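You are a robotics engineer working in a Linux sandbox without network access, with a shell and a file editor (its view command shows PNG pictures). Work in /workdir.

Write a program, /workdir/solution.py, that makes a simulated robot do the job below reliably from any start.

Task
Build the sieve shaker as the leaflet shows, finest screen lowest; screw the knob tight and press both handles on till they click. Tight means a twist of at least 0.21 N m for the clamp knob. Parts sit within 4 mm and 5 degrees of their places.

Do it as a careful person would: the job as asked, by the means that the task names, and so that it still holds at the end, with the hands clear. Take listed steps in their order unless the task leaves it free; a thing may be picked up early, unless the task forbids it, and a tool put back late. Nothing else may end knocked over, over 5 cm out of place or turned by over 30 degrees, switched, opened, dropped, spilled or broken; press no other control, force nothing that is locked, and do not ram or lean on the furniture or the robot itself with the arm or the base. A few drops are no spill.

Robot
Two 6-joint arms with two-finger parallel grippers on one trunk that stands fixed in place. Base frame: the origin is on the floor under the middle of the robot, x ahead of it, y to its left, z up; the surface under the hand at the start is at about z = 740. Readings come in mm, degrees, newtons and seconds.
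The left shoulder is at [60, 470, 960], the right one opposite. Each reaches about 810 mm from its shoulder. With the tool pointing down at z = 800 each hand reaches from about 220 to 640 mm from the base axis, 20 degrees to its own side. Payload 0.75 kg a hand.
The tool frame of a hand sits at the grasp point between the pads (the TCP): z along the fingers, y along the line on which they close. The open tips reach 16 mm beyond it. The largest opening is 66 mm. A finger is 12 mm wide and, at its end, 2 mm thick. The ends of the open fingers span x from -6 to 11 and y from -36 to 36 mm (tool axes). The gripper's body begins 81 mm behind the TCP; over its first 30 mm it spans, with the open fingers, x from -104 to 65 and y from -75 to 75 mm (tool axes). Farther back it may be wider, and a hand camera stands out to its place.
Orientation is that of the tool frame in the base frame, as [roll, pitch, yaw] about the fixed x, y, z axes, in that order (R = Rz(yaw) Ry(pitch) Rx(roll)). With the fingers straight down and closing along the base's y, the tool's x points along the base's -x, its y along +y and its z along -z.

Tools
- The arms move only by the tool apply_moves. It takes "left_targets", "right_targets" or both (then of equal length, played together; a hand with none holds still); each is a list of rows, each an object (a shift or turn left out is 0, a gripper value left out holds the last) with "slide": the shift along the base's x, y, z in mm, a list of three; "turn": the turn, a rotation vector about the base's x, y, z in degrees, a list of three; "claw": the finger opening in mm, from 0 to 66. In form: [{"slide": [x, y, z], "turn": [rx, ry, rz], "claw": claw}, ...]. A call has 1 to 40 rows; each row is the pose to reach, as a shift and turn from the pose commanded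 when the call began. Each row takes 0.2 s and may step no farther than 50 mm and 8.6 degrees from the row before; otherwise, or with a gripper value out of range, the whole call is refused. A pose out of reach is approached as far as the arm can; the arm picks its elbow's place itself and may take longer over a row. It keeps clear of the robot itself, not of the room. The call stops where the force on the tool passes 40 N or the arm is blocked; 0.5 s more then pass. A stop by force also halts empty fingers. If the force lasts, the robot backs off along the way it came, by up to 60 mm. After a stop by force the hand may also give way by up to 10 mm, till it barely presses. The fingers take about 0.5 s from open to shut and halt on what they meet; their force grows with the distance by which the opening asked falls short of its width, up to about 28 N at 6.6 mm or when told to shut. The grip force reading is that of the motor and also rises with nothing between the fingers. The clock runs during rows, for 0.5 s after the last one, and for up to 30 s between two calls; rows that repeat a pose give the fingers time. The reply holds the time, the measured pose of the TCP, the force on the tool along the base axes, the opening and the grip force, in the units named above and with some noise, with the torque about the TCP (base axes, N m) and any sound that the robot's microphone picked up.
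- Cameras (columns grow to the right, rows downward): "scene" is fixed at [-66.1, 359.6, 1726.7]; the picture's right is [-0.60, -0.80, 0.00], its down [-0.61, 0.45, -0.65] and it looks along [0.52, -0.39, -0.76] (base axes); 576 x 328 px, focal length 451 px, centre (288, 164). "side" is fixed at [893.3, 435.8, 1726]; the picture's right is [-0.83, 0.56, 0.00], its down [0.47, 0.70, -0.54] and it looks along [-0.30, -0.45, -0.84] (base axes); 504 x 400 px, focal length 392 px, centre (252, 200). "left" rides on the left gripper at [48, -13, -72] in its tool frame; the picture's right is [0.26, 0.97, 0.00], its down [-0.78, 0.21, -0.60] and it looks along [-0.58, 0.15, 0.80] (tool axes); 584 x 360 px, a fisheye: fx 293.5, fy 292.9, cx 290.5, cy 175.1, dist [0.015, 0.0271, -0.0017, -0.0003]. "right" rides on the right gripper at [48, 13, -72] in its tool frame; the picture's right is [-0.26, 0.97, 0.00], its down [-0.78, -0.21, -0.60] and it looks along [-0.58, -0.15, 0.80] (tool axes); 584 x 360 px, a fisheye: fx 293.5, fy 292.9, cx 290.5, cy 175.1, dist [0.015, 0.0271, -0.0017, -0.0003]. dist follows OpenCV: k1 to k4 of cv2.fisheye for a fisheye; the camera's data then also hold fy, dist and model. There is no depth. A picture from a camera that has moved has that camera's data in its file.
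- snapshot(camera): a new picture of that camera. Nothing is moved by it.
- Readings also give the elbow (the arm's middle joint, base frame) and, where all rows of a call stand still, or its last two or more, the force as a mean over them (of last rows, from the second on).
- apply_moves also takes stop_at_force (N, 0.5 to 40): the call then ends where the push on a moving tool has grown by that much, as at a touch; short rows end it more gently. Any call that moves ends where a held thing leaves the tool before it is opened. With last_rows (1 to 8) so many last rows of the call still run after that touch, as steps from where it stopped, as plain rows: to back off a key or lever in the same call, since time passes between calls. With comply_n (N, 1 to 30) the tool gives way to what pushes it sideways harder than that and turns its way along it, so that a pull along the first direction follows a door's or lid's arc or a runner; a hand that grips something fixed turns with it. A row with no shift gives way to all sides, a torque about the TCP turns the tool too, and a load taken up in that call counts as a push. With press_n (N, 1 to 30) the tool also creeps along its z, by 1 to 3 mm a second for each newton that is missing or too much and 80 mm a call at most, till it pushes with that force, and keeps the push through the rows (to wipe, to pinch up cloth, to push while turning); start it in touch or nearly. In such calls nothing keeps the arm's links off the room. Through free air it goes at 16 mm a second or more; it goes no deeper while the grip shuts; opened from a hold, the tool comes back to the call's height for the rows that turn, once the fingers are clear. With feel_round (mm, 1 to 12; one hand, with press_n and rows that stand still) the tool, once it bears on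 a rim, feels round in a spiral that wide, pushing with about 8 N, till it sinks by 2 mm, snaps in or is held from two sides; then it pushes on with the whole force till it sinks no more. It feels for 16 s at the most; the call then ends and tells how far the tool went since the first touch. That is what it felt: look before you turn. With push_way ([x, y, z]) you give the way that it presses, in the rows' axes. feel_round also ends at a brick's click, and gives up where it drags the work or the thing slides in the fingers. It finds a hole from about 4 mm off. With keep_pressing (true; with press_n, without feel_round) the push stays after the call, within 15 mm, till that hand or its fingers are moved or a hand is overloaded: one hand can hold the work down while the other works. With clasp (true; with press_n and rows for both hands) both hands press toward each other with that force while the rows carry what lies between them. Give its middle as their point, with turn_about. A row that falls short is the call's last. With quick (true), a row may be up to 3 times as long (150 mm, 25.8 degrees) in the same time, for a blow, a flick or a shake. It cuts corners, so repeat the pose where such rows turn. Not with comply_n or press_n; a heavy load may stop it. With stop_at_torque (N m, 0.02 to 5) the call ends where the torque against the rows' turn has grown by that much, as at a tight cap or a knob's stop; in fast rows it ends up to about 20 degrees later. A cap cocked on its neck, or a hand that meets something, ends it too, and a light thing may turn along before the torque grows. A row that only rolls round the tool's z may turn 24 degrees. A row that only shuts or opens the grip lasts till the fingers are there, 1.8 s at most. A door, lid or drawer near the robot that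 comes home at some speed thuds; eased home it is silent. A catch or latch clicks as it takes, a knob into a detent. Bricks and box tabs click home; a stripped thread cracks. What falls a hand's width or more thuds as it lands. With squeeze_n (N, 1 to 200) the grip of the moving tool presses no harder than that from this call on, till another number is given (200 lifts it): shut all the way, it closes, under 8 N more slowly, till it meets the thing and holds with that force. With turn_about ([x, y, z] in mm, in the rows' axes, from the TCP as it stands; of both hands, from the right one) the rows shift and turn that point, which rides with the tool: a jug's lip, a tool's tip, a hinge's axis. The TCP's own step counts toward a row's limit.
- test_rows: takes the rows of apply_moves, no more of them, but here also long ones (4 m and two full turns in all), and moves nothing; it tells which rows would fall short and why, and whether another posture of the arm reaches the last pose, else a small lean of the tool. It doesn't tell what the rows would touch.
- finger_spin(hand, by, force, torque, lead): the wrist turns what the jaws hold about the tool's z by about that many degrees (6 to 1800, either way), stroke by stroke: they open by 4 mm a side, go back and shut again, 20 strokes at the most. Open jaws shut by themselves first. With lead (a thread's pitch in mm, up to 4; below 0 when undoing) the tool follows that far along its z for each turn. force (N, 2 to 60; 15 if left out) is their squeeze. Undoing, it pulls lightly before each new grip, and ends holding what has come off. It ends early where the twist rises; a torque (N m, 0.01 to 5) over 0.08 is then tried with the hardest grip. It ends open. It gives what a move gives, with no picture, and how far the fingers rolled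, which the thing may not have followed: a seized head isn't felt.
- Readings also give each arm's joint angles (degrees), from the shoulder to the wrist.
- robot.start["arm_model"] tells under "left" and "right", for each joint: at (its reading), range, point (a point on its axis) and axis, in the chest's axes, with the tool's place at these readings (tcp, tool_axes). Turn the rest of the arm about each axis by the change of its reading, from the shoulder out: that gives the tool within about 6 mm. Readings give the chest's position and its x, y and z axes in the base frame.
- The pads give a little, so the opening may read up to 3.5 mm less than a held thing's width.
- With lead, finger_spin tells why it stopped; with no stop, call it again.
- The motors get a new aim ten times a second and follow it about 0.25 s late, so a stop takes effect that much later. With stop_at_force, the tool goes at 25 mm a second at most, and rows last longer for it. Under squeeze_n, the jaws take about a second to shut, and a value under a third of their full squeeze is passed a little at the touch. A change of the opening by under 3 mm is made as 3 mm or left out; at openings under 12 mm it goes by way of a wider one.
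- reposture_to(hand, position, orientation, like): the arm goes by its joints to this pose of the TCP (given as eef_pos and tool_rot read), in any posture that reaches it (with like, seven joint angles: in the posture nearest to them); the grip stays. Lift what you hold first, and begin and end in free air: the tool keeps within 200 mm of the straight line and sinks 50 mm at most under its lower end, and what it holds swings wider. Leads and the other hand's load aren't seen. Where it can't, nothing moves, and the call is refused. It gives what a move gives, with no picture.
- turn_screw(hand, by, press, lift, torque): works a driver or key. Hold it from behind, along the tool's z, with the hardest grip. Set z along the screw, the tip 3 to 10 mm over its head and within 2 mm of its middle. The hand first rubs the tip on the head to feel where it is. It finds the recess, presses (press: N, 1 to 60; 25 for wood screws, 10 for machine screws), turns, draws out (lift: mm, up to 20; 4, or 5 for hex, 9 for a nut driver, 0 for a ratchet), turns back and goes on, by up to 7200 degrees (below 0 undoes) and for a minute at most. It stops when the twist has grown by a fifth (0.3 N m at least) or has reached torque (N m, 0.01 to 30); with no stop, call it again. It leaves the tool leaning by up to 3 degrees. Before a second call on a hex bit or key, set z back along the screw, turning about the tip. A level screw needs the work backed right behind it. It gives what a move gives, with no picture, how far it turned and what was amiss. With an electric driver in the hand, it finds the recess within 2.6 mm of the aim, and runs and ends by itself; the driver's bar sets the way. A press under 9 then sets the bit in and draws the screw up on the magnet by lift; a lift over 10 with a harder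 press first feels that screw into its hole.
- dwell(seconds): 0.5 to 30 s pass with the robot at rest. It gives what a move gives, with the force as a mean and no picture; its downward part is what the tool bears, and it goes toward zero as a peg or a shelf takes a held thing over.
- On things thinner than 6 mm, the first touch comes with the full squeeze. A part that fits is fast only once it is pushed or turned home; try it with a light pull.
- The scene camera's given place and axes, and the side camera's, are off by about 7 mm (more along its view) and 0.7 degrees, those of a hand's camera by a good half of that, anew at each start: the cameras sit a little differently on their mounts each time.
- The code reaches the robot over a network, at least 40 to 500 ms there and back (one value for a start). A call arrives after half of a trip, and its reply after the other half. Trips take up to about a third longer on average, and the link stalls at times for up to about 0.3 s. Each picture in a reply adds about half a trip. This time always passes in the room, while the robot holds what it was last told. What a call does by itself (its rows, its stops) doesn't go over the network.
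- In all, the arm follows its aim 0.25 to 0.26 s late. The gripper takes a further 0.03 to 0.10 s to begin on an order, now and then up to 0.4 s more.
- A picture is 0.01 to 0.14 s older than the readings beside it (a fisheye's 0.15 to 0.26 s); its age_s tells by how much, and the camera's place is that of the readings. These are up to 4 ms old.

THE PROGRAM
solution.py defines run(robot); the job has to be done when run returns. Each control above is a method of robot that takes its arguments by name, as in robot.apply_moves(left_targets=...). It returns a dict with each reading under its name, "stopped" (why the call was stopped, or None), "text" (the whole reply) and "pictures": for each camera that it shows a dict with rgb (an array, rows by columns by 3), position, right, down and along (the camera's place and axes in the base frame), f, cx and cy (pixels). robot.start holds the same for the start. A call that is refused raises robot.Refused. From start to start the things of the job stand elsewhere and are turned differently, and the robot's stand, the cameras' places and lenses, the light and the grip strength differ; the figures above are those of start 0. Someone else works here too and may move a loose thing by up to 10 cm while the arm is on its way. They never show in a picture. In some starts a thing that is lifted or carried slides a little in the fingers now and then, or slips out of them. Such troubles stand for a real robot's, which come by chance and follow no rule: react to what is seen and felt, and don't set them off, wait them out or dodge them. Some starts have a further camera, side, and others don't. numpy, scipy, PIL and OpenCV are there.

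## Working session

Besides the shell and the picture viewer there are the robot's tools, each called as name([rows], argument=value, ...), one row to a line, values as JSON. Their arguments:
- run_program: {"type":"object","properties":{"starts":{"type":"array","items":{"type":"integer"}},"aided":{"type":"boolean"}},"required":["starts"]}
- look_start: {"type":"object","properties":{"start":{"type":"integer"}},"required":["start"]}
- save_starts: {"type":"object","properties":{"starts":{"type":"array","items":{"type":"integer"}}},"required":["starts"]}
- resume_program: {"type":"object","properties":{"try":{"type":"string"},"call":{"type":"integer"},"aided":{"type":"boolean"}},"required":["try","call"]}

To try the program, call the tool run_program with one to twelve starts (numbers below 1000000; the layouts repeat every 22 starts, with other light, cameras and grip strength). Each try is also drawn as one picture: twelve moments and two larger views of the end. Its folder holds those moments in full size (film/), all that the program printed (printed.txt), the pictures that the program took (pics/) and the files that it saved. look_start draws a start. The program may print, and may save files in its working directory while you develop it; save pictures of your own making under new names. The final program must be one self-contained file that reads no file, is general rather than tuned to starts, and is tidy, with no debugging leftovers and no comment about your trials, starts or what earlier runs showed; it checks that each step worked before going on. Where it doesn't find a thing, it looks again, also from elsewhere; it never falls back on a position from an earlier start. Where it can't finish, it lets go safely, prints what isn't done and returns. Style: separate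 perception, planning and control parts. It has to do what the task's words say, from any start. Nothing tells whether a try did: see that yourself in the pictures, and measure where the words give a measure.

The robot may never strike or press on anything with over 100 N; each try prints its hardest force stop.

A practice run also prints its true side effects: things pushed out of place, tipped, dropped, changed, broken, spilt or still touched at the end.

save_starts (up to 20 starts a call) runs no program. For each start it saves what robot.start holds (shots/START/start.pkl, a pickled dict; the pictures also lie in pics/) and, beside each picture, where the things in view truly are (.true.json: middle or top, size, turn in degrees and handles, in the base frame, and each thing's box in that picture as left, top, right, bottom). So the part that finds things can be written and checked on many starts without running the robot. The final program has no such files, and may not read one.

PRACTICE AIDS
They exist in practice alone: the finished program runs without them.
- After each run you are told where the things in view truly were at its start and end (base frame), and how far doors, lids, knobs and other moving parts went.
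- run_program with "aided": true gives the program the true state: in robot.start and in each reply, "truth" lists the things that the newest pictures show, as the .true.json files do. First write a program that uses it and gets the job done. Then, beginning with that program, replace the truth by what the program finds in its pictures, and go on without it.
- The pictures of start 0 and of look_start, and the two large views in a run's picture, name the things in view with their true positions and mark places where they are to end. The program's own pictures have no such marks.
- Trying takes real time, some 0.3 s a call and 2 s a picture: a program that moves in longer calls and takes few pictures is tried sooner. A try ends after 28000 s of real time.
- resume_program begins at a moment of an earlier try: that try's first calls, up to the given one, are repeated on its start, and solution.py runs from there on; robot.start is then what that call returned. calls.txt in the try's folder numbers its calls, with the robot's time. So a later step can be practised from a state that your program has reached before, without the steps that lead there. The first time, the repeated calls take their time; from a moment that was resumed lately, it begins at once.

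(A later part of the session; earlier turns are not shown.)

```bash
cd /workdir; cat src/a_geometry.py src/b_parts.py
```

```text
"""Builds the sieve shaker: pan, screens and hoops, cover, washer, clamp knob and handles.

Lengths are in mm and angles in degrees.  A pose is a 4 x 4 matrix in the robot's base frame.
"""
import collections
import itertools

import cv2
import numpy as np
from scipy.spatial.transform import Rotation

# ======================================================================================
# Geometry
# ======================================================================================

TABLE = 740.0
UP = np.array([0.0, 0.0, 1.0])
DOWN = np.diag([-1.0, 1.0, -1.0])


def norm(v):
    return float(np.linalg.norm(v))


def skew(v):
    return np.array([[0.0, -v[2], v[1]], [v[2], 0.0, -v[0]], [-v[1], v[0], 0.0]])


def turn(vector):
    """The rotation matrix of a rotation vector."""
    return cv2.Rodrigues(np.radians(np.array(vector, float)))[0]


def turn_of(matrix):
    """The rotation vector of a rotation matrix."""
    axis = 0.5 * np.array([matrix[2, 1] - matrix[1, 2], matrix[0, 2] - matrix[2, 0], matrix[1, 0] - matrix[0, 1]])
    sine, cosine = norm(axis), 0.5 * (np.trace(matrix) - 1)
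    if cosine < -0.99:
        return Rotation.from_matrix(matrix).as_rotvec(degrees=True)
    return np.degrees(axis * np.arctan2(sine, cosine) / max(sine, 1e-12))


def about_y(angle):
    c, s = np.cos(np.radians(angle)), np.sin(np.radians(angle))
    return np.array([[c, 0.0, s], [0.0, 1.0, 0.0], [-s, 0.0, c]])


def about_z(angle):
    c, s = np.cos(np.radians(angle)), np.sin(np.radians(angle))
    return np.array([[c, -s, 0.0], [s, c, 0.0], [0.0, 0.0, 1.0]])


def pose(position=(0, 0, 0), axes=None):
    result = np.eye(4)
    result[:3, 3] = position
    if axes is not None:
        result[:3, :3] = axes
    return result


def inverse(frame):
    return pose(-frame[:3, :3].T @ frame[:3, 3], frame[:3, :3].T)


def apply(frame, points):
    return np.asarray(points, float) @ frame[:3, :3].T + frame[:3, 3]


def shifted(frame, shift):
    return pose(frame[:3, 3] + shift, frame[:3, :3])


def nudged(frame, step):
    """The pose after a shift and a turn (six numbers) in its own axes."""
    return frame @ pose(step[:3], turn(step[3:]))


def difference(first, second):
    """The six numbers that nudge the first pose onto the second."""
    step = inverse(first) @ second
    return np.r_[step[:3, 3], turn_of(step[:3, :3])]


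def blend(first, second, share):
    spin = turn_of(second[:3, :3] @ first[:3, :3].T)
    return pose(first[:3, 3] + share * (second[:3, 3] - first[:3, 3]), turn(share * spin) @ first[:3, :3])


def tool_axes(heading, lean):
    """Fingers that lean from straight down toward a heading and close level, across it."""
    return about_z(heading) @ about_y(-lean) @ DOWN


def bearing(vector):
    return float(np.degrees(np.arctan2(vector[1], vector[0])))


def direction(angle):
    return about_z(angle)[:, 0]


def wrapped(angle, period=360.0):
    return (angle + period / 2) % period - period / 2


def tilt(frame):
    return float(np.degrees(np.arccos(np.clip(frame[2, 2], -1, 1))))


def upright(frame, height=TABLE):
    return pose((frame[0, 3], frame[1, 3], height), about_z(bearing(frame[:, 0])))


def spun(frame, angle):
    """The pose turned about its own z."""
    return frame @ pose(axes=about_z(angle))


def backed(tool, distance):
    return shifted(tool, -distance * tool[:3, 2])


def orthonormal(matrix):
    u, _, vt = np.linalg.svd(matrix)
    return u @ vt


class ArmModel:
    """Kinematics of one arm, as its motors read it and as it truly stands.

    `error` holds the gap between the two: joint zeros (6), the shoulder's place (3) and
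    tilt (2), the give of four joints under gravity (4) and the camera's seat (6).
    """

    UPPER, CRANK, FORE, HAND = 305.85, 11.23, 300.0, 199.7
    ERROR_SPREAD = np.array([1.6] * 6 + [4.0] * 3 + [0.4] * 2 + [0.1, 0.1, 0.4, 0.4] + [3.0] * 3 + [0.3] * 3)
    SEAT = slice(15, 21)
    LOW = np.array([-120.0, -45.0, 31.0, -160.0, 16.0, -165.0])
    HIGH = np.array([120.0, 69.0, 165.0, 160.0, 118.0, 165.0])

    def __init__(self, side):
        self.side = side
        self.sign = 1.0 if side == "right" else -1.0
        self.shoulder = np.array([60.0, -470.0 * self.sign, 960.0])
        self.error = np.zeros(len(self.ERROR_SPREAD))
        s = self.sign
        axes = np.array([[-0.2559 * s, 0.9667, 0], [-0.7757, -0.2053 * s, -0.5968], [-0.5769, -0.1528 * s, 0.8024]])
        self.drawn_seat = pose((48.5, 13.1 * s, -72.7), orthonormal(axes.T))

    def links(self, joints):
        """The elbow, the wrist, the six joint axes and the tool's pose."""
        waist = about_z(joints[0])
        elbow = self.shoulder + waist @ about_y(joints[1] + self.CRANK)[:, 2] * self.UPPER
        forearm = waist @ about_y(joints[1] + joints[2])
        wrist = elbow + forearm[:, 2] * self.FORE
        rolled = forearm @ about_z(joints[3])
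        hand = rolled @ about_y(joints[4]) @ about_z(joints[5])
        axes = np.array([UP, waist[:, 1], waist[:, 1], forearm[:, 2], rolled[:, 1], hand[:, 2]])
        return elbow, wrist, axes, pose(wrist + hand[:, 2] * self.HAND, hand)

    def read_pose(self, joints):
        return self.links(joints)[3]

    def read_joints(self, tool):
        """The joints for a tool pose, with the wrist's pitch positive; None if out of reach."""
        reach = tool[:3, 3] - tool[:3, 2] * self.HAND - self.shoulder
        cosine = (reach @ reach - self.UPPER ** 2 - self.FORE ** 2) / (2 * self.UPPER * self.FORE)
        if abs(cosine) > 1:
            return None
        bend = np.arccos(cosine)
        rise = np.arctan2(np.hypot(*reach[:2]), reach[2]) - np.arctan2(self.FORE * np.sin(bend), self.UPPER + self.FORE * cosine)
        waist, shoulder, elbow = bearing(reach), np.degrees(rise) - self.CRANK, np.degrees(bend) + self.CRANK
        hand = (about_z(waist) @ about_y(shoulder + elbow)).T @ tool[:3, :3]
        return np.array([waist, shoulder, elbow, bearing(hand[:, 2]), tilt(hand), bearing([-hand[2, 0], hand[2, 1]])])

    def weight_torques(self, joints):
        """What gravity puts on each joint, in N m."""
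        elbow, wrist, axes, tool = self.links(joints)
        masses = np.array([0.8, 0.55, 0.45, 0.12, 0.6]) * 9.81e-3
        centres = np.array([0.35 * self.shoulder + 0.65 * elbow, 0.6 * elbow + 0.4 * wrist, 0.15 * elbow + 0.85 * wrist,
                            wrist + 50 * tool[:3, 2], wrist + 110 * tool[:3, 2] - 22 * tool[:3, 0]])
        torques = np.zeros(6)
        for joint, pivot, first in ((1, self.shoulder, 0), (2, elbow, 1), (3, wrist, 3), (4, wrist, 3)):
            lever = masses[first:] @ (centres[first:] - pivot)
            torques[joint] = axes[joint, 1] * lever[0] - axes[joint, 0] * lever[1]
        return torques

    def push_torques(self, joints, force):
        """What a force on the TCP puts on each joint, in N m."""
        elbow, wrist, axes, tool = self.links(joints)
        levers = tool[:3, 3] - np.array([self.shoulder, self.shoulder, elbow, wrist, wrist, wrist])
        return (axes * np.cross(levers, force)).sum(1) / 1000

    def _stand(self, error):
        return pose(self.shoulder + error[6:9], turn([error[9], error[10], 0])) @ pose(-self.shoulder)

    def _joint_gap(self, joints, error):
        return error[:6] + np.r_[0, error[11:15], 0] * self.weight_torques(joints)

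    def true_pose(self, joints, error=None):
        error = self.error if error is None else error
        return self._stand(error) @ self.read_pose(joints + self._joint_gap(joints, error))

    def seat(self, error=None):
        """The camera's pose in the tool's frame."""
        step = (self.error if error is None else error)[self.SEAT]
        return pose(self.drawn_seat[:3, 3] + step[:3], turn(step[3:]) @ self.drawn_seat[:3, :3])

    def camera_pose(self, joints, error=None):
        return self.true_pose(joints, error) @ self.seat(error)

    def joints_for(self, tool):
        """The joint readings at which the tool truly has this pose; None if out of reach."""
        joints = self.read_joints(inverse(self._stand(self.error)) @ tool)
        return None if joints is None else joints - self._joint_gap(joints, self.error)

    def room(self, joints):
        """How many degrees the joints keep from the range in which the arm moves well."""
        return -np.inf if joints is None else float(min((joints - self.LOW).min(), (self.HIGH - joints).min()))


# ======================================================================================
# The parts and the gripper
# ======================================================================================

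def ring_points(radius, height, count, centre=(0.0, 0.0)):
    """Points on a level circle, and the tangents there."""
    angle = (np.arange(count) + 0.5) * 2 * np.pi / count
    cos, sin = np.cos(angle), np.sin(angle)
    return np.c_[centre[0] + radius * cos, centre[1] + radius * sin, np.full(count, height)], np.c_[-sin, cos, np.zeros(count)]


def line_points(first, last, count):
    first, last = np.array(first, float), np.array(last, float)
    share = (np.arange(count)[:, None] + 0.7) / (count + 0.4)
    return first + share * (last - first), np.tile((last - first) / norm(last - first), (count, 1))


def flank_points(wall, eye, count, centre=(0.0, 0.0)):
    """The two lines along which an upright cylinder or cone is seen to end."""
    (low_radius, low), (high_radius, high) = wall
    toward = eye[:2] - centre
    spread = np.degrees(np.arccos(low_radius / max(norm(toward), low_radius + 1)))
    ways = [direction(bearing(toward) + side * spread)[:2] for side in (-1, 1)]
    return [line_points([*(centre + low_radius * way), low], [*(centre + high_radius * way), high], count) for way in ways]


def skin_points(bands):
    """Points on a round part whose +x side faces the eye; a band is (radius, height, middle angle, span, count)."""
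    return np.array([radius * direction(middle + span * ((k + 0.5) / count - 0.5)) + height * UP
                     for radius, height, middle, span, count in bands for k in range(count)])


class Shape:
    """A round part standing on z = 0.

    rings: its circular edges (radius, height).  walls: cylinders seen in outline.
    solids: its material (inner radius, outer radius, bottom, top).
    skin, around: bands that show the part's own colour, and bands that do not.
    """

    period = 0.0

    def __init__(self, rings, walls, solids, skin, around):
        self.rings, self.walls, self.solids = rings, walls, solids
        self.skin, self.around = skin_points(skin), skin_points(around)
        self.radius = max(solid[1] for solid in solids)
        self.height = max(solid[3] for solid in solids)

    def edge_groups(self, eye):
        groups = [ring_points(radius, height, int(16 + radius)) for radius, height in self.rings]
        for wall in self.walls:
            groups += flank_points(wall, eye, int(2 + (wall[1][1] - wall[0][1]) / 3.5))
        return groups

    def edges(self, eye):
        """Edge points and their tangents, as they lie for an eye at this place."""
        groups = self.edge_groups(eye)
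        return np.vstack([group[0] for group in groups]), np.vstack([group[1] for group in groups])

    def hides(self, points, eye, swell=-0.25):
        """Which points lie behind the part's material."""
        ray = eye - points
        rise = np.where(abs(ray[:, 2]) < 1e-6, 1e-6, ray[:, 2])
        nearest = -(points[:, :2] * ray[:, :2]).sum(1) / ((ray[:, :2] ** 2).sum(1) + 1e-9)
        hidden = np.zeros(len(points), bool)
        for inner, outer, bottom, top in self.solids:
            ends = (np.array([[bottom - swell], [top + swell]]) - points[:, 2]) / rise
            enter, leave = np.maximum(ends.min(0), 0), np.minimum(ends.max(0), 1)
            shares = np.array([np.clip(nearest, enter, leave), enter, leave])
            radii = np.linalg.norm(points[:, :2] + shares[..., None] * ray[:, :2], axis=2)
            hidden |= (leave > enter) & (radii[0] < outer + swell) & (radii[1:].max(0) > inner - swell)
        return hidden

    def distance(self, points):
        """How far the points are from the part's material."""
        radius, height = np.hypot(points[..., 0], points[..., 1]), points[..., 2]
        return np.min([outside(np.maximum(inner - radius if inner else -1e3, radius - outer), np.maximum(bottom - height, height - top))
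                       for inner, outer, bottom, top in self.solids], axis=0)


def outside(across, along):
    """The signed distance from a body, given those from its sides and from its ends."""
    return np.hypot(np.maximum(across, 0), np.maximum(along, 0)) + np.minimum(np.maximum(across, along), 0)


class HandleShape(Shape):
    """Only the far half of the rounded top shows as an edge."""

    def edge_groups(self, eye):
        groups = super().edge_groups(eye)
        points, tangents = groups[1]
        far = points[:, :2] @ eye[:2] < 0
        return [groups[0], (points[far], tangents[far])] + groups[2:]


class KnobShape(Shape):
    period = 60.0
    CORNER, FLATS, HEAD = 19.0, 33.0, (15.9, 27.8)

    def edge_groups(self, eye):
        corners = [self.CORNER * direction(30 + 60 * k) for k in range(7)]
        groups = super().edge_groups(eye)
        for first, second in zip(corners, corners[1:]):
            groups += [line_points(first + height * UP, second + height * UP, 5) for height in self.HEAD]
            groups.append(line_points(first + self.HEAD[0] * UP, first + self.HEAD[1] * UP, 3))
        return groups


class BaseShape(Shape):
    """The board, long along x, with the rod in its middle and a peg at each end."""

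    period = 180.0
    HALF = np.array([124.3, 61.5])
    UNDERSIDE, SHOULDER, DECK = 2.6, 18.3, 20.0
    PIN, ROD_TOP, PEG_TOP, PEG_SPAN = 4.0, 195.0, 39.0, 100.0

    def __init__(self):
        super().__init__([], [], [(0, self.PIN, 0, self.ROD_TOP)], [], [])
        self.skin = np.array([(x, y, self.DECK) for x in np.linspace(-112, 112, 8) for y in (-50, -17, 17, 50)])
        self.around = np.array([(x, y, 0) for x in np.linspace(-110, 110, 6) for y in (-90, 90)]
                               + [(x, y, 0) for x in (-152, 152) for y in (-45, 0, 45)])
        self.radius = norm(self.HALF)
        self.pegs = [np.array([side * self.PEG_SPAN, 0.0]) for side in (-1, 1)]

    def edge_groups(self, eye):
        corners = self.HALF * [(1, 1), (-1, 1), (-1, -1), (1, -1), (1, 1)]
        groups = []
        for first, second in zip(corners, corners[1:]):
            middle = (first + second) / 2
            height = self.UNDERSIDE if (eye[:2] - middle) @ middle > 0 else self.SHOULDER
            groups.append(line_points([*first, height], [*second, height], int(norm(second - first) / 6)))
        for centre, top in [(np.zeros(2), self.ROD_TOP)] + [(peg, self.PEG_TOP) for peg in self.pegs]:
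            groups += flank_points(((self.PIN, self.DECK + 1), (self.PIN, top - 2)), eye, int(top / 5), centre)
        return groups

    def distance(self, points):
        height = points[..., 2]
        over = abs(points[..., :2]) - self.HALF
        board = outside(outside(over[..., 0], over[..., 1]), height - self.DECK)
        peg = outside(np.hypot(abs(points[..., 0]) - self.PEG_SPAN, points[..., 1]) - self.PIN, height - self.PEG_TOP)
        return np.minimum(np.minimum(board, peg), super().distance(points))


SCREEN = Shape(rings=[(60.5, 0), (60.5, 14.7), (57.3, 14.7), (11.1, 30.5), (4.2, 30.5)],
               walls=[((11.1, 9), (11.1, 30)), ((60.5, 0), (60.5, 14.7))],
               solids=[(57.3, 60.5, 0, 14.7), (0, 60.5, 0, 7.9), (0, 11.1, 0, 30.5)],
               skin=[(60.5, 7, 0, 140, 8), (57.3, 11, 180, 140, 8), (59, 14.7, 0, 360, 12), (11, 22, 0, 90, 3)],
               around=[(76, 0, 0, 260, 12)])
COVER = Shape(rings=[(60.5, 0), (60.5, 9.0), (15.7, 10), (15.7, 28.0), (4.2, 28.6)],
              walls=[((15.7, 10), (15.7, 28)), ((60.5, 0), (60.5, 9))],
              solids=[(0, 60.5, 0, 9.0), (0, 15.7, 0, 28.0)],
              skin=[(55, 10, 0, 360, 14), (35, 10, 0, 360, 8)], around=[(74, 0, 0, 280, 12)])
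PAN = Shape(rings=[(55, 0), (55, 29.5), (10, 26.8), (4.2, 26.8), (53.5, 1.5)],
            walls=[((10, 3), (10, 26)), ((55, 0), (55, 29.5))],
            solids=[(53.5, 55, 0, 29.5), (0, 55, 0, 1.5), (0, 10, 0, 26.8)],
            skin=[(53, 18, 180, 150, 10), (40, 2, 180, 200, 8), (20, 2, 0, 360, 4), (55, 15, 0, 120, 4)],
            around=[(70, 0, 0, 220, 10), (70, 30, 180, 120, 4)])
HOOP = Shape(rings=[(55, 0), (55, 29.4), (49.4, 29.4), (49.4, 0)], walls=[((55, 0), (55, 29.4))],
             solids=[(49.4, 55, 0, 29.4)],
             skin=[(52.2, 29.4, 0, 360, 16), (49.4, 18, 180, 120, 7), (55, 15, 0, 120, 7)],
             around=[(68, 0, 0, 200, 8), (68, 30, 180, 120, 4), (30, 0, 180, 140, 5)])
WASHER = Shape(rings=[(14, 0), (14, 9.6), (4.2, 9.6)], walls=[((14, 0), (14, 9.6))], solids=[(0, 14, 0, 9.6)],
               skin=[(9.5, 9.6, 0, 360, 8)], around=[(21, 0, 0, 200, 6), (21, 10, 180, 160, 4)])
KNOB = KnobShape(rings=[(10.5, 0)], walls=[((10.5, 0), (10.5, 15.9))], solids=[(0, 10.5, 0, 15.9), (0, 16.5, 15.9, 27.8)],
                 skin=[(11, 27.8, 0, 360, 8), (17, 22, 0, 100, 3)], around=[(26, 28, 180, 220, 7), (22, 0, 0, 140, 4)])
HANDLE = HandleShape(rings=[(12.5, 0), (12.7, 70.6)], walls=[((12.5, 0), (14, 68.4))], solids=[(0, 12.3, 0, 68.4), (0, 11, 0, 72)],
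                     skin=[(13, z, 0, 80, 2) for z in (8, 22, 36, 50, 64)] + [(6, 72, 0, 360, 3)],
                     around=[(21, z, 0, 360, 2) for z in (10, 35, 60)] + [(22, 72, 180, 100, 2), (21, 0, 0, 100, 2)])
BASE = BaseShape()


class Thing:
    """A part and what is known of it: its pose, and its pose on the base once it is mounted."""

    def __init__(self, name, shape, colour):
        self.name, self.shape, self.colour = name, shape, colour
        self.pose = None
        self.on_base = None

    @property
    def place(self):
        return self.pose[:3, 3]

    @property
    def stands(self):
        """Whether it stands upright on the table."""
        return self.place[2] < TABLE + 5.5 and tilt(self.pose) < 4


FINGER_OUTLINE = np.array([[(9, 0, 15.3), (21.5, 6, -44), (33, 7, -58), (32, 8, -81)],
                           [(9, 2.4, 15.3), (21, 27, -44), (33, 29, -58), (32, 30, -81)],
                           [(-1, 2.4, 15.3), (-22.5, 27, -44), (-28, 28, -58), (-29, 30, -81)],
                           [(-1, 0, 15.3), (-22.5, 6, -44), (-28, 7, -58), (-29, 8, -81)]], float)


def both_fingers(points, opening):
    """Points of one finger, with y counted from its pad, for each of the two fingers."""
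    return [(points + (0, opening / 2, 0)) * (1, side, 1) for side in (1, -1)]


def gripper_balls(model, opening):
    """Balls (x, y, z, radius) in the tool's frame that stand in for the fingers and the hand."""
    finger = np.vstack([np.linspace(first, last, count, endpoint=False) for line in FINGER_OUTLINE
                        for first, last, count in zip(line, line[1:], (12, 3, 3))])
    fingers = np.vstack(both_fingers(finger, opening))
    rail = [(x, y, -98, 18) for x in (-15, 15) for y in np.linspace(-55, 55, 7)]
    bracket = [(x, y, z, 12) for x, z in ((-94, -105), (-74, -118), (-96, -126)) for y in (-10, 0, 10)] + [(-48, 0, -120, 16)]
    rest = [(51, 13 * model.sign, -80, 16), (0, 0, -135, 38), (0, 0, -170, 36), (0, 0, -200, 38)]
    return np.vstack([np.c_[fingers, np.full(len(fingers), 0.5)], rail, bracket, rest])


def arm_balls(model, joints, hand):
    """Balls in the base frame that stand in for the arm with this hand on it."""
    elbow, wrist, _, _ = model.links(joints)
    limbs = np.vstack([np.linspace(wrist, elbow, 7)[1:], np.linspace(elbow, model.shoulder, 6)[1:]])
    return np.vstack([np.c_[apply(model.true_pose(joints), hand[:, :3]), hand[:, 3]], np.c_[limbs, np.full(len(limbs), 45)]])
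```

```bash
cd /workdir; cat src/c_perception.py
```

```text
# ======================================================================================
# Perception
# ======================================================================================

# Brightness, redness and yellowness (differences of logarithms) against the table's: mean and spread.
COLOURS = {"table": ((0, 0, 0), (0.28, 0.035, 0.055)),
           "board": ((0, 0.18, 0.24), (0.35, 0.04, 0.08)),
           "steel": ((0.25, -0.13, -0.1), (0.3, 0.04, 0.06)),
           "blue": ((0.2, -0.6, -0.62), (0.5, 0.18, 0.15)),
           "yellow": ((0.5, 0.03, 0.95), (0.4, 0.12, 0.35)),
           "red": ((-0.2, 0.7, -0.03), (0.5, 0.22, 0.1)),
           "green": ((0.3, -0.68, 0.31), (0.45, 0.14, 0.1)),
           "beech": ((0.35, 0.05, 0.21), (0.4, 0.06, 0.09)),
           "white": ((0.85, -0.13, -0.19), (0.2, 0.05, 0.08)),
           "black": ((-0.55, -0.14, -0.15), (0.4, 0.05, 0.08)),
           "walnut": ((-0.35, 0.14, 0.13), (0.35, 0.06, 0.08))}

# How far a pose may be off, as x, y, z and the turns about them.
ON_TABLE = np.array([5, 5, 0.7, 0.3, 0.3, 5])
BEFORE_HAND = np.array([5, 5, 2, 0.3, 0.3, 5])
IN_HAND = np.array([2.5, 2.5, 2.5, 3, 3, 5])
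KNOWN = np.array([1.5, 1.5, 0.7, 0.3, 0.3, 0.7])
SEATED = np.array([2, 2, 1, 0.3, 0.3, 5])
ASKEW = np.array([4, 4, 4, 4, 4, 5])
UNCALIBRATED = np.array([6, 6, 9, 3.5, 3.5, 5])


class View:
    """One picture from a hand camera, with the arm's joints and the held parts (shape, pose) at that time."""

    def __init__(self, picture, model, joints, opening):
        self.model, self.joints, self.opening = model, joints, opening
        self.focal = np.array([picture["f"], picture.get("fy", picture["f"])])
        self.centre = np.array([picture["cx"], picture["cy"]])
        self.bend = np.r_[np.array(picture["dist"], float)[::-1], 1.0]
        self.rgb = cv2.GaussianBlur(np.asarray(picture["rgb"], np.float32), (0, 0), 0.7)
        self.size = np.array(self.rgb.shape[1::-1])
        self.free = np.ones(self.rgb.shape[:2], np.uint8)
        self.table_tone = None
        self.held = []
        self.forget()

    def forget(self):
        """Drops what was worked out from the picture, and takes the camera's pose anew from the arm's model."""
        self._edge_maps, self._likeness = {}, None
        self.update_pose()

    def update_pose(self):
        self.pose = self.model.camera_pose(self.joints)
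        self.eye = self.pose[:3, 3]

    def lens(self, points):
        """The pixels of points given in the camera's frame."""
        off_axis = np.maximum(np.hypot(points[..., 0], points[..., 1]), 1e-9)
        angle = np.minimum(np.arctan2(off_axis, points[..., 2]), 1.6)
        return points[..., :2] * (angle * np.polyval(self.bend, angle * angle) / off_axis)[..., None] * self.focal + self.centre

    def pixels(self, points):
        return self.lens((points - self.eye) @ self.pose[:3, :3])

    def pixels_and_normals(self, points, tangents):
        pixels = self.pixels(points)
        along = self.pixels(points + 0.05 * tangents) - pixels
        along /= np.maximum(np.linalg.norm(along, axis=-1, keepdims=True), 1e-9)
        return pixels, along[..., ::-1] * (-1, 1)

    def _cells(self, pixels):
        cells = np.clip(np.rint(pixels), 0, self.size - 1).astype(int)
        return cells[..., 1], cells[..., 0]

    def shows(self, pixels):
        return self.free[self._cells(pixels)] > 0

    def mask_robot(self, other_arm):
        """Marks the picture's rim, the hand's own fingers and the other arm's balls as unusable."""
        self.free[:] = 0
        self.free[2:-2, 2:-2] = 1
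        for piece in (FINGER_OUTLINE[:, :2], FINGER_OUTLINE[:, 1:3], FINGER_OUTLINE[:, 2:]):
            for corners in both_fingers(piece.reshape(-1, 3), self.opening):
                filled = np.linspace(corners[:, None], corners[None], 5).reshape(-1, 3)
                outline = cv2.convexHull(np.rint(self.lens(apply(inverse(self.model.seat()), filled))).astype(np.int32))
                cv2.fillConvexPoly(self.free, outline, 0)
        local = apply(inverse(self.pose), other_arm[:, :3])
        for point, pixel, radius in zip(local, self.lens(local), other_arm[:, 3]):
            if point[2] > 0:
                cv2.circle(self.free, tuple(int(c) for c in pixel), int(self.focal[0] * max(radius, 5) / norm(point)), 0, -1)
        self.free = cv2.erode(self.free, np.ones((5, 5), np.uint8))

    def tones(self):
        red, green, blue = np.log(self.rgb + 4).transpose(2, 0, 1)
        return np.dstack([green, red - green, green - blue])

    def table_tones(self):
        """The tones at places where the table is to be seen."""
        places = np.mgrid[340:720:8, -560:400:8, TABLE:TABLE + 1].reshape(3, -1).T
        pixels = self.pixels(places)
        return self.tones()[self._cells(pixels[self.shows(pixels)])]

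    def likeness(self, colour, pixels):
        """How likely it is that the pixels have this colour rather than another."""
        if self._likeness is None:
            tones = self.tones() - np.float32(self.table_tone)
            chances = {name: np.exp(-0.5 * (((tones - np.float32(mean)) / np.float32(spread)) ** 2).sum(2)) / np.float32(np.prod(spread))
                       for name, (mean, spread) in COLOURS.items()}
            total = sum(chances.values()) + 0.3
            self._likeness = {name: chance / total * self.free for name, chance in chances.items()}
        return self._likeness[colour][self._cells(pixels)]

    @staticmethod
    def _contrasts(rgb):
        return np.stack([rgb.mean(-1), 2 * (rgb[..., 0] - rgb[..., 1]), 2 * (rgb[..., 1] - rgb[..., 2])], -1)

    def edgeness(self, pixels, normals, blur):
        """From 0 to 1: how clearly an edge runs across these normals near these pixels."""
        if not self._edge_maps:
            image = self._contrasts(np.log(self.rgb + 25))
            dx, dy = (cv2.Sobel(image, cv2.CV_32F, *order, scale=1 / 8) for order in ((1, 0), (0, 1)))
            xx, xy, yy = (cv2.GaussianBlur((a * b).sum(2), (0, 0), 1.0) for a, b in ((dx, dx), (dx, dy), (dy, dy)))
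            ways = [(np.cos(k * np.pi / 8), np.sin(k * np.pi / 8)) for k in range(8)]
            across = np.array([c * c * xx + 2 * c * s * xy + s * s * yy for c, s in ways], np.float32)
            self._edge_maps[0] = np.maximum(3 * across - 2 * (xx + yy), 0) / (xx + yy + 0.03 ** 2) * self.free
        if blur not in self._edge_maps:
            self._edge_maps[blur] = np.array([cv2.GaussianBlur(layer, (0, 0), blur) for layer in self._edge_maps[0]])
        way = np.rint(np.arctan2(normals[..., 1], normals[..., 0]) * 8 / np.pi).astype(int) % 8
        return self._edge_maps[blur][(way, *self._cells(pixels))]

    def nearest_edges(self, pixels, normals, reach):
        """The offset along each normal of the best edge within reach, and a weight for it."""
        offsets = np.arange(-reach - 1, reach + 1.01, 0.5)
        profile = 0
        for aside in (-1, 0, 1):
            grid = np.float32((pixels + aside * normals[:, ::-1] * (-1, 1))[:, None] + normals[:, None] * offsets[:, None])
            profile = profile + cv2.remap(self.rgb, grid[..., 0], grid[..., 1], cv2.INTER_CUBIC, borderMode=cv2.BORDER_REPLICATE) / 3
        profile = self._contrasts(profile) / (profile.mean((1, 2), keepdims=True) + 25)
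        slope = np.linalg.norm(profile[:, 2:] - profile[:, :-2], axis=2)
        before, here, after, offsets = slope[:, :-2], slope[:, 1:-1], slope[:, 2:], offsets[2:-2]
        merit = np.where((here >= after) & (here > before), np.sqrt(here) * np.exp(-(offsets / reach) ** 2), 0)
        best = (np.arange(len(pixels)), merit.argmax(1))
        refined = 0.25 * (before - after)[best] / np.minimum((before - 2 * here + after)[best], -1e-9)
        return offsets[best[1]] + np.clip(refined, -0.5, 0.5), (merit[best] > 0) * here[best] / (here[best] + 0.04)


FINGER_EDGES = (((9.0, -0.1, 15.0), (-0.9, -0.1, 15.1), 4, 45), ((-0.9, -0.1, 15.1), (-21.7, 5.65, -41.9), 24, 33),
                ((8.6, 2.3, 15.35), (18.3, 23.1, -33.1), 24, 0), ((2.9, 2.0, -4.6), (10.4, 5.9, -42.3), 16, 45))


def measure_seat(model, views):
    """Finds how the camera sits on the hand from the fingers' edges in its pictures."""
    outlines = []
    for view in views:
        groups = [(line_points(*both_fingers(np.array([first, last]), view.opening)[finger], count))
                  for first, last, count, least_opening in FINGER_EDGES for finger in (0, 1)
                  if view.opening >= least_opening or (finger == 0) != (model.sign > 0)]
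        outlines.append([np.vstack(part) for part in zip(*groups)])

    def project(view, outline, step):
        view.pose = pose(model.drawn_seat[:3, 3] + step[:3], turn(step[3:]) @ model.drawn_seat[:3, :3])
        view.eye = view.pose[:3, 3]
        return view.pixels_and_normals(*outline)

    shifts = np.mgrid[-10:10.1, -10:10.1, -10:10.1].reshape(3, -1).T
    merit = -0.0003 * (shifts ** 2).sum(1)
    for view, (points, tangents) in zip(views, outlines):
        seen = project(view, (points - shifts[:, None], tangents), np.zeros(6))
        merit += view.edgeness(*seen, 3).mean(1) / len(views)
    step, spread = np.r_[shifts[merit.argmax()], 0, 0, 0], model.ERROR_SPREAD[model.SEAT]
    for reach in (8, 6, 4, 3, 2, 2):
        information, pull = np.diag(spread ** -2.0), -step / spread ** 2
        for view, outline in zip(views, outlines):
            pixels, normals = project(view, outline, step)
            offsets, weights = view.nearest_edges(pixels, normals, reach)
            weights = weights ** 2 / (1 + (5 * offsets / reach) ** 2) ** 2 * ((pixels > 4) & (pixels < view.size - 5)).all(1) / 4
            slopes = np.array([((project(view, outline, step + 0.01 * e)[0] - pixels) * normals).sum(1) / 0.01 for e in np.eye(6)])
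            information, pull = information + (slopes * weights) @ slopes.T, pull + slopes @ (weights * offsets)
        step = step + np.linalg.solve(information, pull)
    model.error[model.SEAT] = step
    for view in views:
        view.forget()


class Fit:
    """A pose found in a picture, with how well edges and colour bear it out."""

    def __init__(self, found, edges=0.0, colour=0.0, seen=0.0, information=None, pull=None):
        self.pose, self.edges, self.colour, self.seen = found, edges, colour, seen
        self.information, self.pull = information, pull

    @property
    def merit(self):
        return self.edges + 0.5 * self.colour


def visible_edges(view, members, frame, others):
    """Edge points and tangents, in the given frame, of a rigid group of (shape, pose in that frame)."""
    eye = apply(inverse(frame), view.eye)
    found = []
    for index, (shape, seat) in enumerate(members):
        points, tangents = shape.edges(apply(inverse(seat), eye))
        points, tangents = apply(seat, points), tangents @ seat[:3, :3].T
        keep = np.ones(len(points), bool)
        for other, (body, place) in enumerate(members):
            keep &= ~body.hides(apply(inverse(place), points), apply(inverse(place), eye), -0.25 if other == index else -0.1)
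        found.append((points[keep], tangents[keep]))
    points, tangents = (np.vstack(part) for part in zip(*found))
    world = apply(frame, points)
    keep = view.shows(view.pixels(world))
    for body, place in others:
        keep &= ~body.hides(apply(inverse(place), world), apply(inverse(place), view.eye), 1.0)
    return points[keep], tangents[keep], keep.mean()


def colour_match(view, thing, places, axes):
    """How much more the thing's colour shows on it than around it, were it at these places with these axes."""
    up = np.broadcast_to(axes[..., 2], places.shape)
    across = np.cross(up, axes[..., 0] if thing.shape is BASE else view.eye - places)
    across /= np.linalg.norm(across, axis=1, keepdims=True)
    facing = np.stack([np.cross(across, up), across, up], 1)
    shares = []
    for points, colours in ((thing.shape.skin, {thing.colour}), (thing.shape.around, {thing.colour, "white"})):
        pixels = view.pixels(places[:, None] + points @ facing)
        shares.append(sum(view.likeness(colour, pixels) for colour in colours).sum(1)
                      / np.maximum(view.shows(pixels).sum(1), 0.6 * len(points)))
    return shares[0] - shares[1]


def fit(view, thing, guess, spread, others=(), riders=(), search=True):
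    """Fits a thing (with the things that ride on it) to a picture, starting from a guessed pose."""
    members = [(thing.shape, np.eye(4))] + list(riders)
    frame = guess
    points, tangents, seen = visible_edges(view, members, frame, others)
    if len(points) < 12:
        return Fit(guess)
    if search:
        frame = nudged(guess, scatter_search(view, thing, guess, spread, points, tangents))
    pixel = norm(view.eye - frame[:3, 3]) / view.focal[0]
    for reach in (4, 3, 2, 1.5):
        reach *= max(1.0, 0.5 / pixel)
        points, tangents, seen = visible_edges(view, members, frame, others)
        if len(points) < 12:
            return Fit(guess)
        pixels, normals = view.pixels_and_normals(apply(frame, points), tangents @ frame[:3, :3].T)
        offsets, strengths = view.nearest_edges(pixels, normals, reach)
        shifts = np.array([((view.pixels(apply(frame, points + 0.01 * e)) - pixels) * normals).sum(1) / 0.01 for e in np.eye(3)]).T
        slopes = np.c_[shifts, np.radians(np.cross(points, shifts))]
        step, strayed = np.zeros(6), difference(guess, frame)
        for _ in range(3):
            left = offsets - slopes @ step
            weights = strengths ** 2 / (1 + (2.5 * left / reach) ** 2) ** 2 / max(1.0, 0.5 / pixel) ** 2
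            information = (slopes.T * weights) @ slopes
            step = np.linalg.solve(information + np.diag(spread ** -2.0), slopes.T @ (weights * offsets) - strayed / spread ** 2)
        frame = nudged(frame, step)
    pixels, normals = view.pixels_and_normals(apply(frame, points), tangents @ frame[:3, :3].T)
    colour = colour_match(view, thing, frame[None, :3, 3], frame[:3, :3])[0]
    return Fit(frame, view.edgeness(pixels, normals, 0).mean(), colour, seen, information, slopes.T @ (weights * (offsets - slopes @ step)))


def scatter_search(view, thing, guess, spread, points, tangents):
    """The nudge of the guess under which the edges and the colour agree best with the picture."""
    chance = np.random.default_rng(0)
    some = chance.permutation(len(points))[:120]
    points, tangents = points[some], tangents[some]
    spread = spread * [1, 1, 1, 1, 1, thing.shape.period > 0]
    best = np.zeros((1, 6))
    for blur, scale, count, keep in ((3, 1.2, 700, 14), (2, 0.35, 400, 6), (1.2, 0.12, 200, 1)):
        steps = np.vstack([best, best[chance.integers(len(best), size=count)] + chance.normal(size=(count, 6)) * spread * scale])
        merit = agreement(view, thing, guess, steps, points, tangents, blur) - 0.002 * ((steps / np.maximum(spread, 1e-6)) ** 2).sum(1)
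        best = steps[np.argsort(-merit)[:keep]]
    return np.r_[best[0, :5], wrapped(best[0, 5], thing.shape.period or 360)]


def agreement(view, thing, guess, steps, points, tangents, blur):
    """How well edges and colour agree with the picture under each of these nudges of the guess."""
    places, axes = apply(guess, steps[:, :3]), guess[:3, :3] @ Rotation.from_rotvec(steps[:, 3:], degrees=True).as_matrix()
    rows = axes.transpose(0, 2, 1)
    edges = view.edgeness(*view.pixels_and_normals(places[:, None] + points @ rows, tangents @ rows), blur).mean(1)
    return edges + 0.15 * colour_match(view, thing, places, axes)


def candidates(view, thing, count, heights=(0,)):
    """Poses at these heights over the table at which the picture's colours suggest the thing."""
    pitch = 4 if thing.shape.radius < 30 else 12 if thing.shape is BASE else 7
    places = np.vstack([np.mgrid[290:880:pitch, -720:560:pitch, TABLE:TABLE + 1].reshape(3, -1).T + height * UP for height in heights])
    pixels = view.pixels(places + thing.shape.skin[:, 2].mean() * UP)
    places = places[(np.linalg.norm(places - view.eye, axis=1) < 680) & ((pixels > 0) & (pixels < view.size)).all(1)]
    if not len(places):
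        return []
    if thing.shape is BASE:
        headings = np.arange(-180, 0, 10.0)
        merits = np.array([colour_match(view, thing, places, about_z(heading)) for heading in headings])
        merit, headings = merits.max(0), headings[merits.argmax(0)]
    else:
        merit, headings = colour_match(view, thing, places, np.eye(3)), np.zeros(len(places))
    found = []
    while len(found) < count and merit.max() > 0.12:
        best = merit.argmax()
        found.append(pose(places[best], about_z(headings[best])))
        merit[np.linalg.norm(places - places[best], axis=1) < max(thing.shape.radius, 30)] = 0
    return found


class Sighting:
    """Where a thing lay relative to a hand camera, kept for calibrating the arm."""

    def __init__(self, view, thing, found):
        self.model, self.joints, self.thing = view.model, view.joints, thing
        information = found.information + np.diag(np.array([30, 30, 30, 8, 8, 8.0]) ** -2)
        self.seen = inverse(view.pose) @ nudged(found.pose, np.linalg.solve(information, found.pull))
        slack = 0.4 + 0.002 * norm(self.seen[:3, 3])
        covariance = 2 * np.linalg.inv(information) + np.diag(np.array([slack] * 3 + [0.35] * 3) ** 2)
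        self.whiten = np.linalg.cholesky(np.linalg.inv(covariance)).T

    def misfit(self, camera, stand):
        """The weighted gap to a thing that stands on the table at x, y and heading."""
        found = camera @ self.seen
        heading = bearing(found[:, 0])
        heading += wrapped(stand[2] - heading, 180) if self.thing.shape is BASE else 0
        return self.whiten @ difference(found, pose((stand[0], stand[1], TABLE), about_z(heading)))


def calibrate(models, sightings, rounds):
    """Fits the arms' errors so that all sightings put each thing at one place, flat on the table."""
    count = ArmModel.SEAT.start
    things = list(dict.fromkeys(sighting.thing for sighting in sightings))
    stands = np.zeros((len(things), 3))
    for index, thing in enumerate(things):
        seen = [s.model.camera_pose(s.joints) @ s.seen for s in sightings if s.thing is thing]
        stands[index] = *np.median([found[:2, 3] for found in seen], 0), bearing(seen[-1][:, 0])
    spread = np.r_[np.tile(ArmModel.ERROR_SPREAD[:count], len(models)), np.full(stands.size, 1e3)]
    for remaining in range(rounds, 0, -1):
        information = np.diag(spread ** -2.0)
        pull = -np.r_[np.concatenate([model.error[:count] for model in models]), np.zeros(stands.size)] / spread ** 2
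        cameras = {}
        for s in sightings:
            if id(s.joints) not in cameras:
                tweaks = np.vstack([0 * s.model.error, 0.01 * np.eye(len(s.model.error))[:count]])
                cameras[id(s.joints)] = [s.model.camera_pose(s.joints, s.model.error + tweak) for tweak in tweaks]
            camera, *tweaked = cameras[id(s.joints)]
            stand = stands[things.index(s.thing)]
            gap = s.misfit(camera, stand)
            slopes = (np.array([s.misfit(other, stand) for other in tweaked] + [s.misfit(camera, stand + e) for e in 0.01 * np.eye(3)]) - gap) / 0.01
            cells = np.r_[models.index(s.model) * count + np.arange(count), len(models) * count + 3 * things.index(s.thing) + np.arange(3)]
            weight = 1 / (1 + gap @ gap / (3.0 * remaining) ** 2)
            information[np.ix_(cells, cells)] += weight * slopes @ slopes.T
            pull[cells] -= weight * slopes @ gap
        step = np.linalg.solve(information, pull)
        for index, model in enumerate(models):
            model.error[:count] += step[index * count:(index + 1) * count]
        stands += step[len(models) * count:].reshape(-1, 3)


class World:
    """What the hand cameras have shown of the parts."""

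    CELL = 5.0
    CORNER = np.array([200.0, -800.0])

    def __init__(self, models):
        self.models = models
        self.base = Thing("base", BASE, "board")
        self.screens = [Thing(f"{grade} screen", SCREEN, colour)
                        for grade, colour in (("fine", "blue"), ("medium", "yellow"), ("coarse", "red"))]
        self.cover, self.pan = Thing("cover", COVER, "green"), Thing("pan", PAN, "steel")
        self.hoops = [Thing("hoop", HOOP, "beech") for _ in range(3)]
        self.washer, self.knob = Thing("washer", WASHER, "white"), Thing("knob", KNOB, "black")
        self.handles = [Thing("handle", HANDLE, "walnut") for _ in range(2)]
        self.things = [*self.screens, self.cover, self.base, *self.hoops, self.pan, self.washer, self.knob, *self.handles]
        self.sightings = []
        self.table_tones = {}
        self.leaflet_distance = np.full((160, 300), 1e3, np.float32)

    def located(self, besides=()):
        return [thing for thing in self.things if thing.pose is not None and thing not in besides]

    def riders(self):
        return [thing for thing in self.things if thing.on_base is not None]

    def put(self, thing, frame):
        thing.pose = frame
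        if thing is self.base:
            for rider in self.riders():
                rider.pose = frame @ rider.on_base

    def attach(self, thing, on_base):
        thing.on_base, thing.pose = on_base, self.base.pose @ on_base

    def members(self, thing):
        """What moves with a thing, as (shape, pose on it)."""
        return [(rider.shape, rider.on_base) for rider in self.riders()] if thing is self.base else []

    def fit(self, view, thing, guess, spread, search=True):
        """Fits a thing, allowing for what hides it; the base is fitted with all that is on it."""
        others = self.located([thing] + (self.riders() if thing is self.base else []))
        spread = spread * [1, 1, 1, 1, 1, 4 if thing is self.knob else 1]
        return fit(view, thing, guess, spread, [(other.shape, other.pose) for other in others] + view.held, self.members(thing), search)

    @staticmethod
    def credible(thing, found, least_seen=0.3):
        plain = thing.shape in (PAN, KNOB, BASE)
        return found.seen >= least_seen and found.edges >= (0.33 if plain else 0.42) and found.merit >= (0.5 if plain else 0.6)

    def track(self, view, thing, spread=BEFORE_HAND):
        """Looks for a thing near where it was; tells whether it is there."""
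        stands = thing.stands
        found = self.fit(view, thing, upright(thing.pose), spread) if stands else self.fit(view, thing, thing.pose, ASKEW)
        if self.credible(thing, found):
            self.put(thing, upright(found.pose, min(found.pose[2, 3], TABLE + 5)) if stands else found.pose)
        return self.credible(thing, found)

    def fit_base(self, view):
        """Fits the base with all that is on it, near where it was or else as far off as it may have been moved."""
        base = self.base
        found = self.fit(view, base, base.pose, ON_TABLE)
        points, tangents, _ = visible_edges(view, [(BASE, np.eye(4))] + self.members(base), base.pose, [])
        if found.edges > 0.55 or len(points) < 12:
            return found
        some = np.random.default_rng(0).permutation(len(points))[:90]
        grids = np.mgrid[-48:49:6, -114:115:6, -114:115:6].reshape(3, 17, -1).transpose(1, 2, 0)
        steps = np.dstack([grids[..., 1:], np.zeros_like(grids), grids[..., :1]])
        merit = np.concatenate([agreement(view, base, base.pose, layer, points[some], tangents[some], 3) for layer in steps])
        guesses = [nudged(base.pose, step) for step in steps.reshape(-1, 6)[np.argsort(-merit)[:12:2]]]
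        return max([found] + [self.fit(view, base, guess, ON_TABLE) for guess in guesses], key=lambda found: found.edges * min(found.seen, 0.5))

    def is_taken(self, thing, frame):
        """Whether another thing is known to stand where this one would."""
        core = apply(frame, np.vstack([ring_points(0.5 * min(thing.shape.radius, 60), 5, 8)[0], [(0, 0, 5)]]))
        return any((other.shape.distance(apply(inverse(other.pose), core)) < 0).any()
                   or norm(other.place - frame[:3, 3]) < min(other.shape.radius, 55) for other in self.located([thing]))

    def search(self, views, thing):
        """Looks for a thing all over the table in these pictures; returns the fits of the place that most agree on."""
        hits = []
        for view in views:
            guesses = [guess for guess in candidates(view, thing, 7) if not self.is_taken(thing, guess)]
            for guess in guesses[:3]:
                found = self.fit(view, thing, guess, ON_TABLE)
                if self.credible(thing, found, 0.5) and not self.is_taken(thing, found.pose) and self.leaflet_gap(found.pose[:2, 3]) > 0:
                    hits.append((view, found))
        groups = [dict(hit for hit in hits if norm(hit[1].pose[:2, 3] - centre.pose[:2, 3]) < 7) for _, centre in hits]
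        group = max(groups, key=lambda group: sum(found.merit ** 3 * found.seen for found in group.values()), default={})
        if group:
            best = max(group, key=lambda view: group[view].seen / norm(view.eye - group[view].pose[:3, 3]))
            self.put(thing, upright(group[best].pose))
        return group

    def survey(self, views):
        """Finds all the parts, and calibrates the arms further on each large one."""
        self.first_calibration(views)
        self.map_leaflet(views)
        for thing in self.things:
            fits = self.search(views, thing)
            if fits and thing.shape.radius > 40:
                self.sightings += [Sighting(view, thing, found) for view, found in fits.items() if found.seen > 0.55 and found.edges > 0.45]
                self.recalibrate(views, 2)
        for thing in self.located():
            for view in sorted(views, key=lambda view: -norm(view.eye - thing.place))[-4:]:
                self.track(view, thing, ON_TABLE)

    def first_calibration(self, views):
        """Calibrates the arms on the brightly coloured discs, which can be found while the cameras are far off."""
        for model in self.models:
            own = [view for view in views if view.model is model]
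            self.table_tones[model] = np.median(np.vstack([view.table_tones() for view in own]), 0)
        for view in views:
            view.table_tone = self.table_tones[view.model]
            for thing in self.screens + [self.cover]:
                fits = [fit(view, thing, guess, UNCALIBRATED) for guess in candidates(view, thing, 2, range(-54, 55, 18))]
                found = max(fits, key=lambda found: found.merit, default=Fit(None))
                if found.seen > 0.6 and found.edges > 0.52 and found.colour > 0.5:
                    self.sightings.append(Sighting(view, thing, found))
        self.recalibrate(views, 5)

    def recalibrate(self, views, rounds):
        if self.sightings:
            calibrate(self.models, self.sightings, rounds)
        for view in views:
            view.update_pose()

    def map_leaflet(self, views):
        """Marks the ground that shows as white paper in most of the pictures."""
        cells = np.indices(self.leaflet_distance.shape).transpose(1, 2, 0) * self.CELL + self.CORNER
        places = np.dstack([cells, np.full(cells.shape[:2], TABLE)])
        paper = shown = 0
        for view in views:
            pixels = view.pixels(places)
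            paper, shown = paper + view.likeness("white", pixels), shown + view.shows(pixels)
        covered = cv2.morphologyEx(np.uint8((paper > 0.6 * shown) & (shown > 1)), cv2.MORPH_CLOSE, np.ones((5, 5), np.uint8))
        count, labels, stats, _ = cv2.connectedComponentsWithStats(covered * (cells[..., 0] > 600).astype(np.uint8))
        if count > 1:
            ground = np.ones(covered.shape, np.uint8)
            cv2.fillConvexPoly(ground, cv2.convexHull(cv2.findNonZero(np.uint8(labels == 1 + stats[1:, cv2.CC_STAT_AREA].argmax()))), 0)
            self.leaflet_distance = self.CELL * cv2.distanceTransform(ground, cv2.DIST_L2, 5)

    def leaflet_gap(self, points):
        cells = np.clip(np.rint((points[..., :2] - self.CORNER) / self.CELL), 0, np.array(self.leaflet_distance.shape) - 1).astype(int)
        return self.leaflet_distance[cells[..., 0], cells[..., 1]]
```

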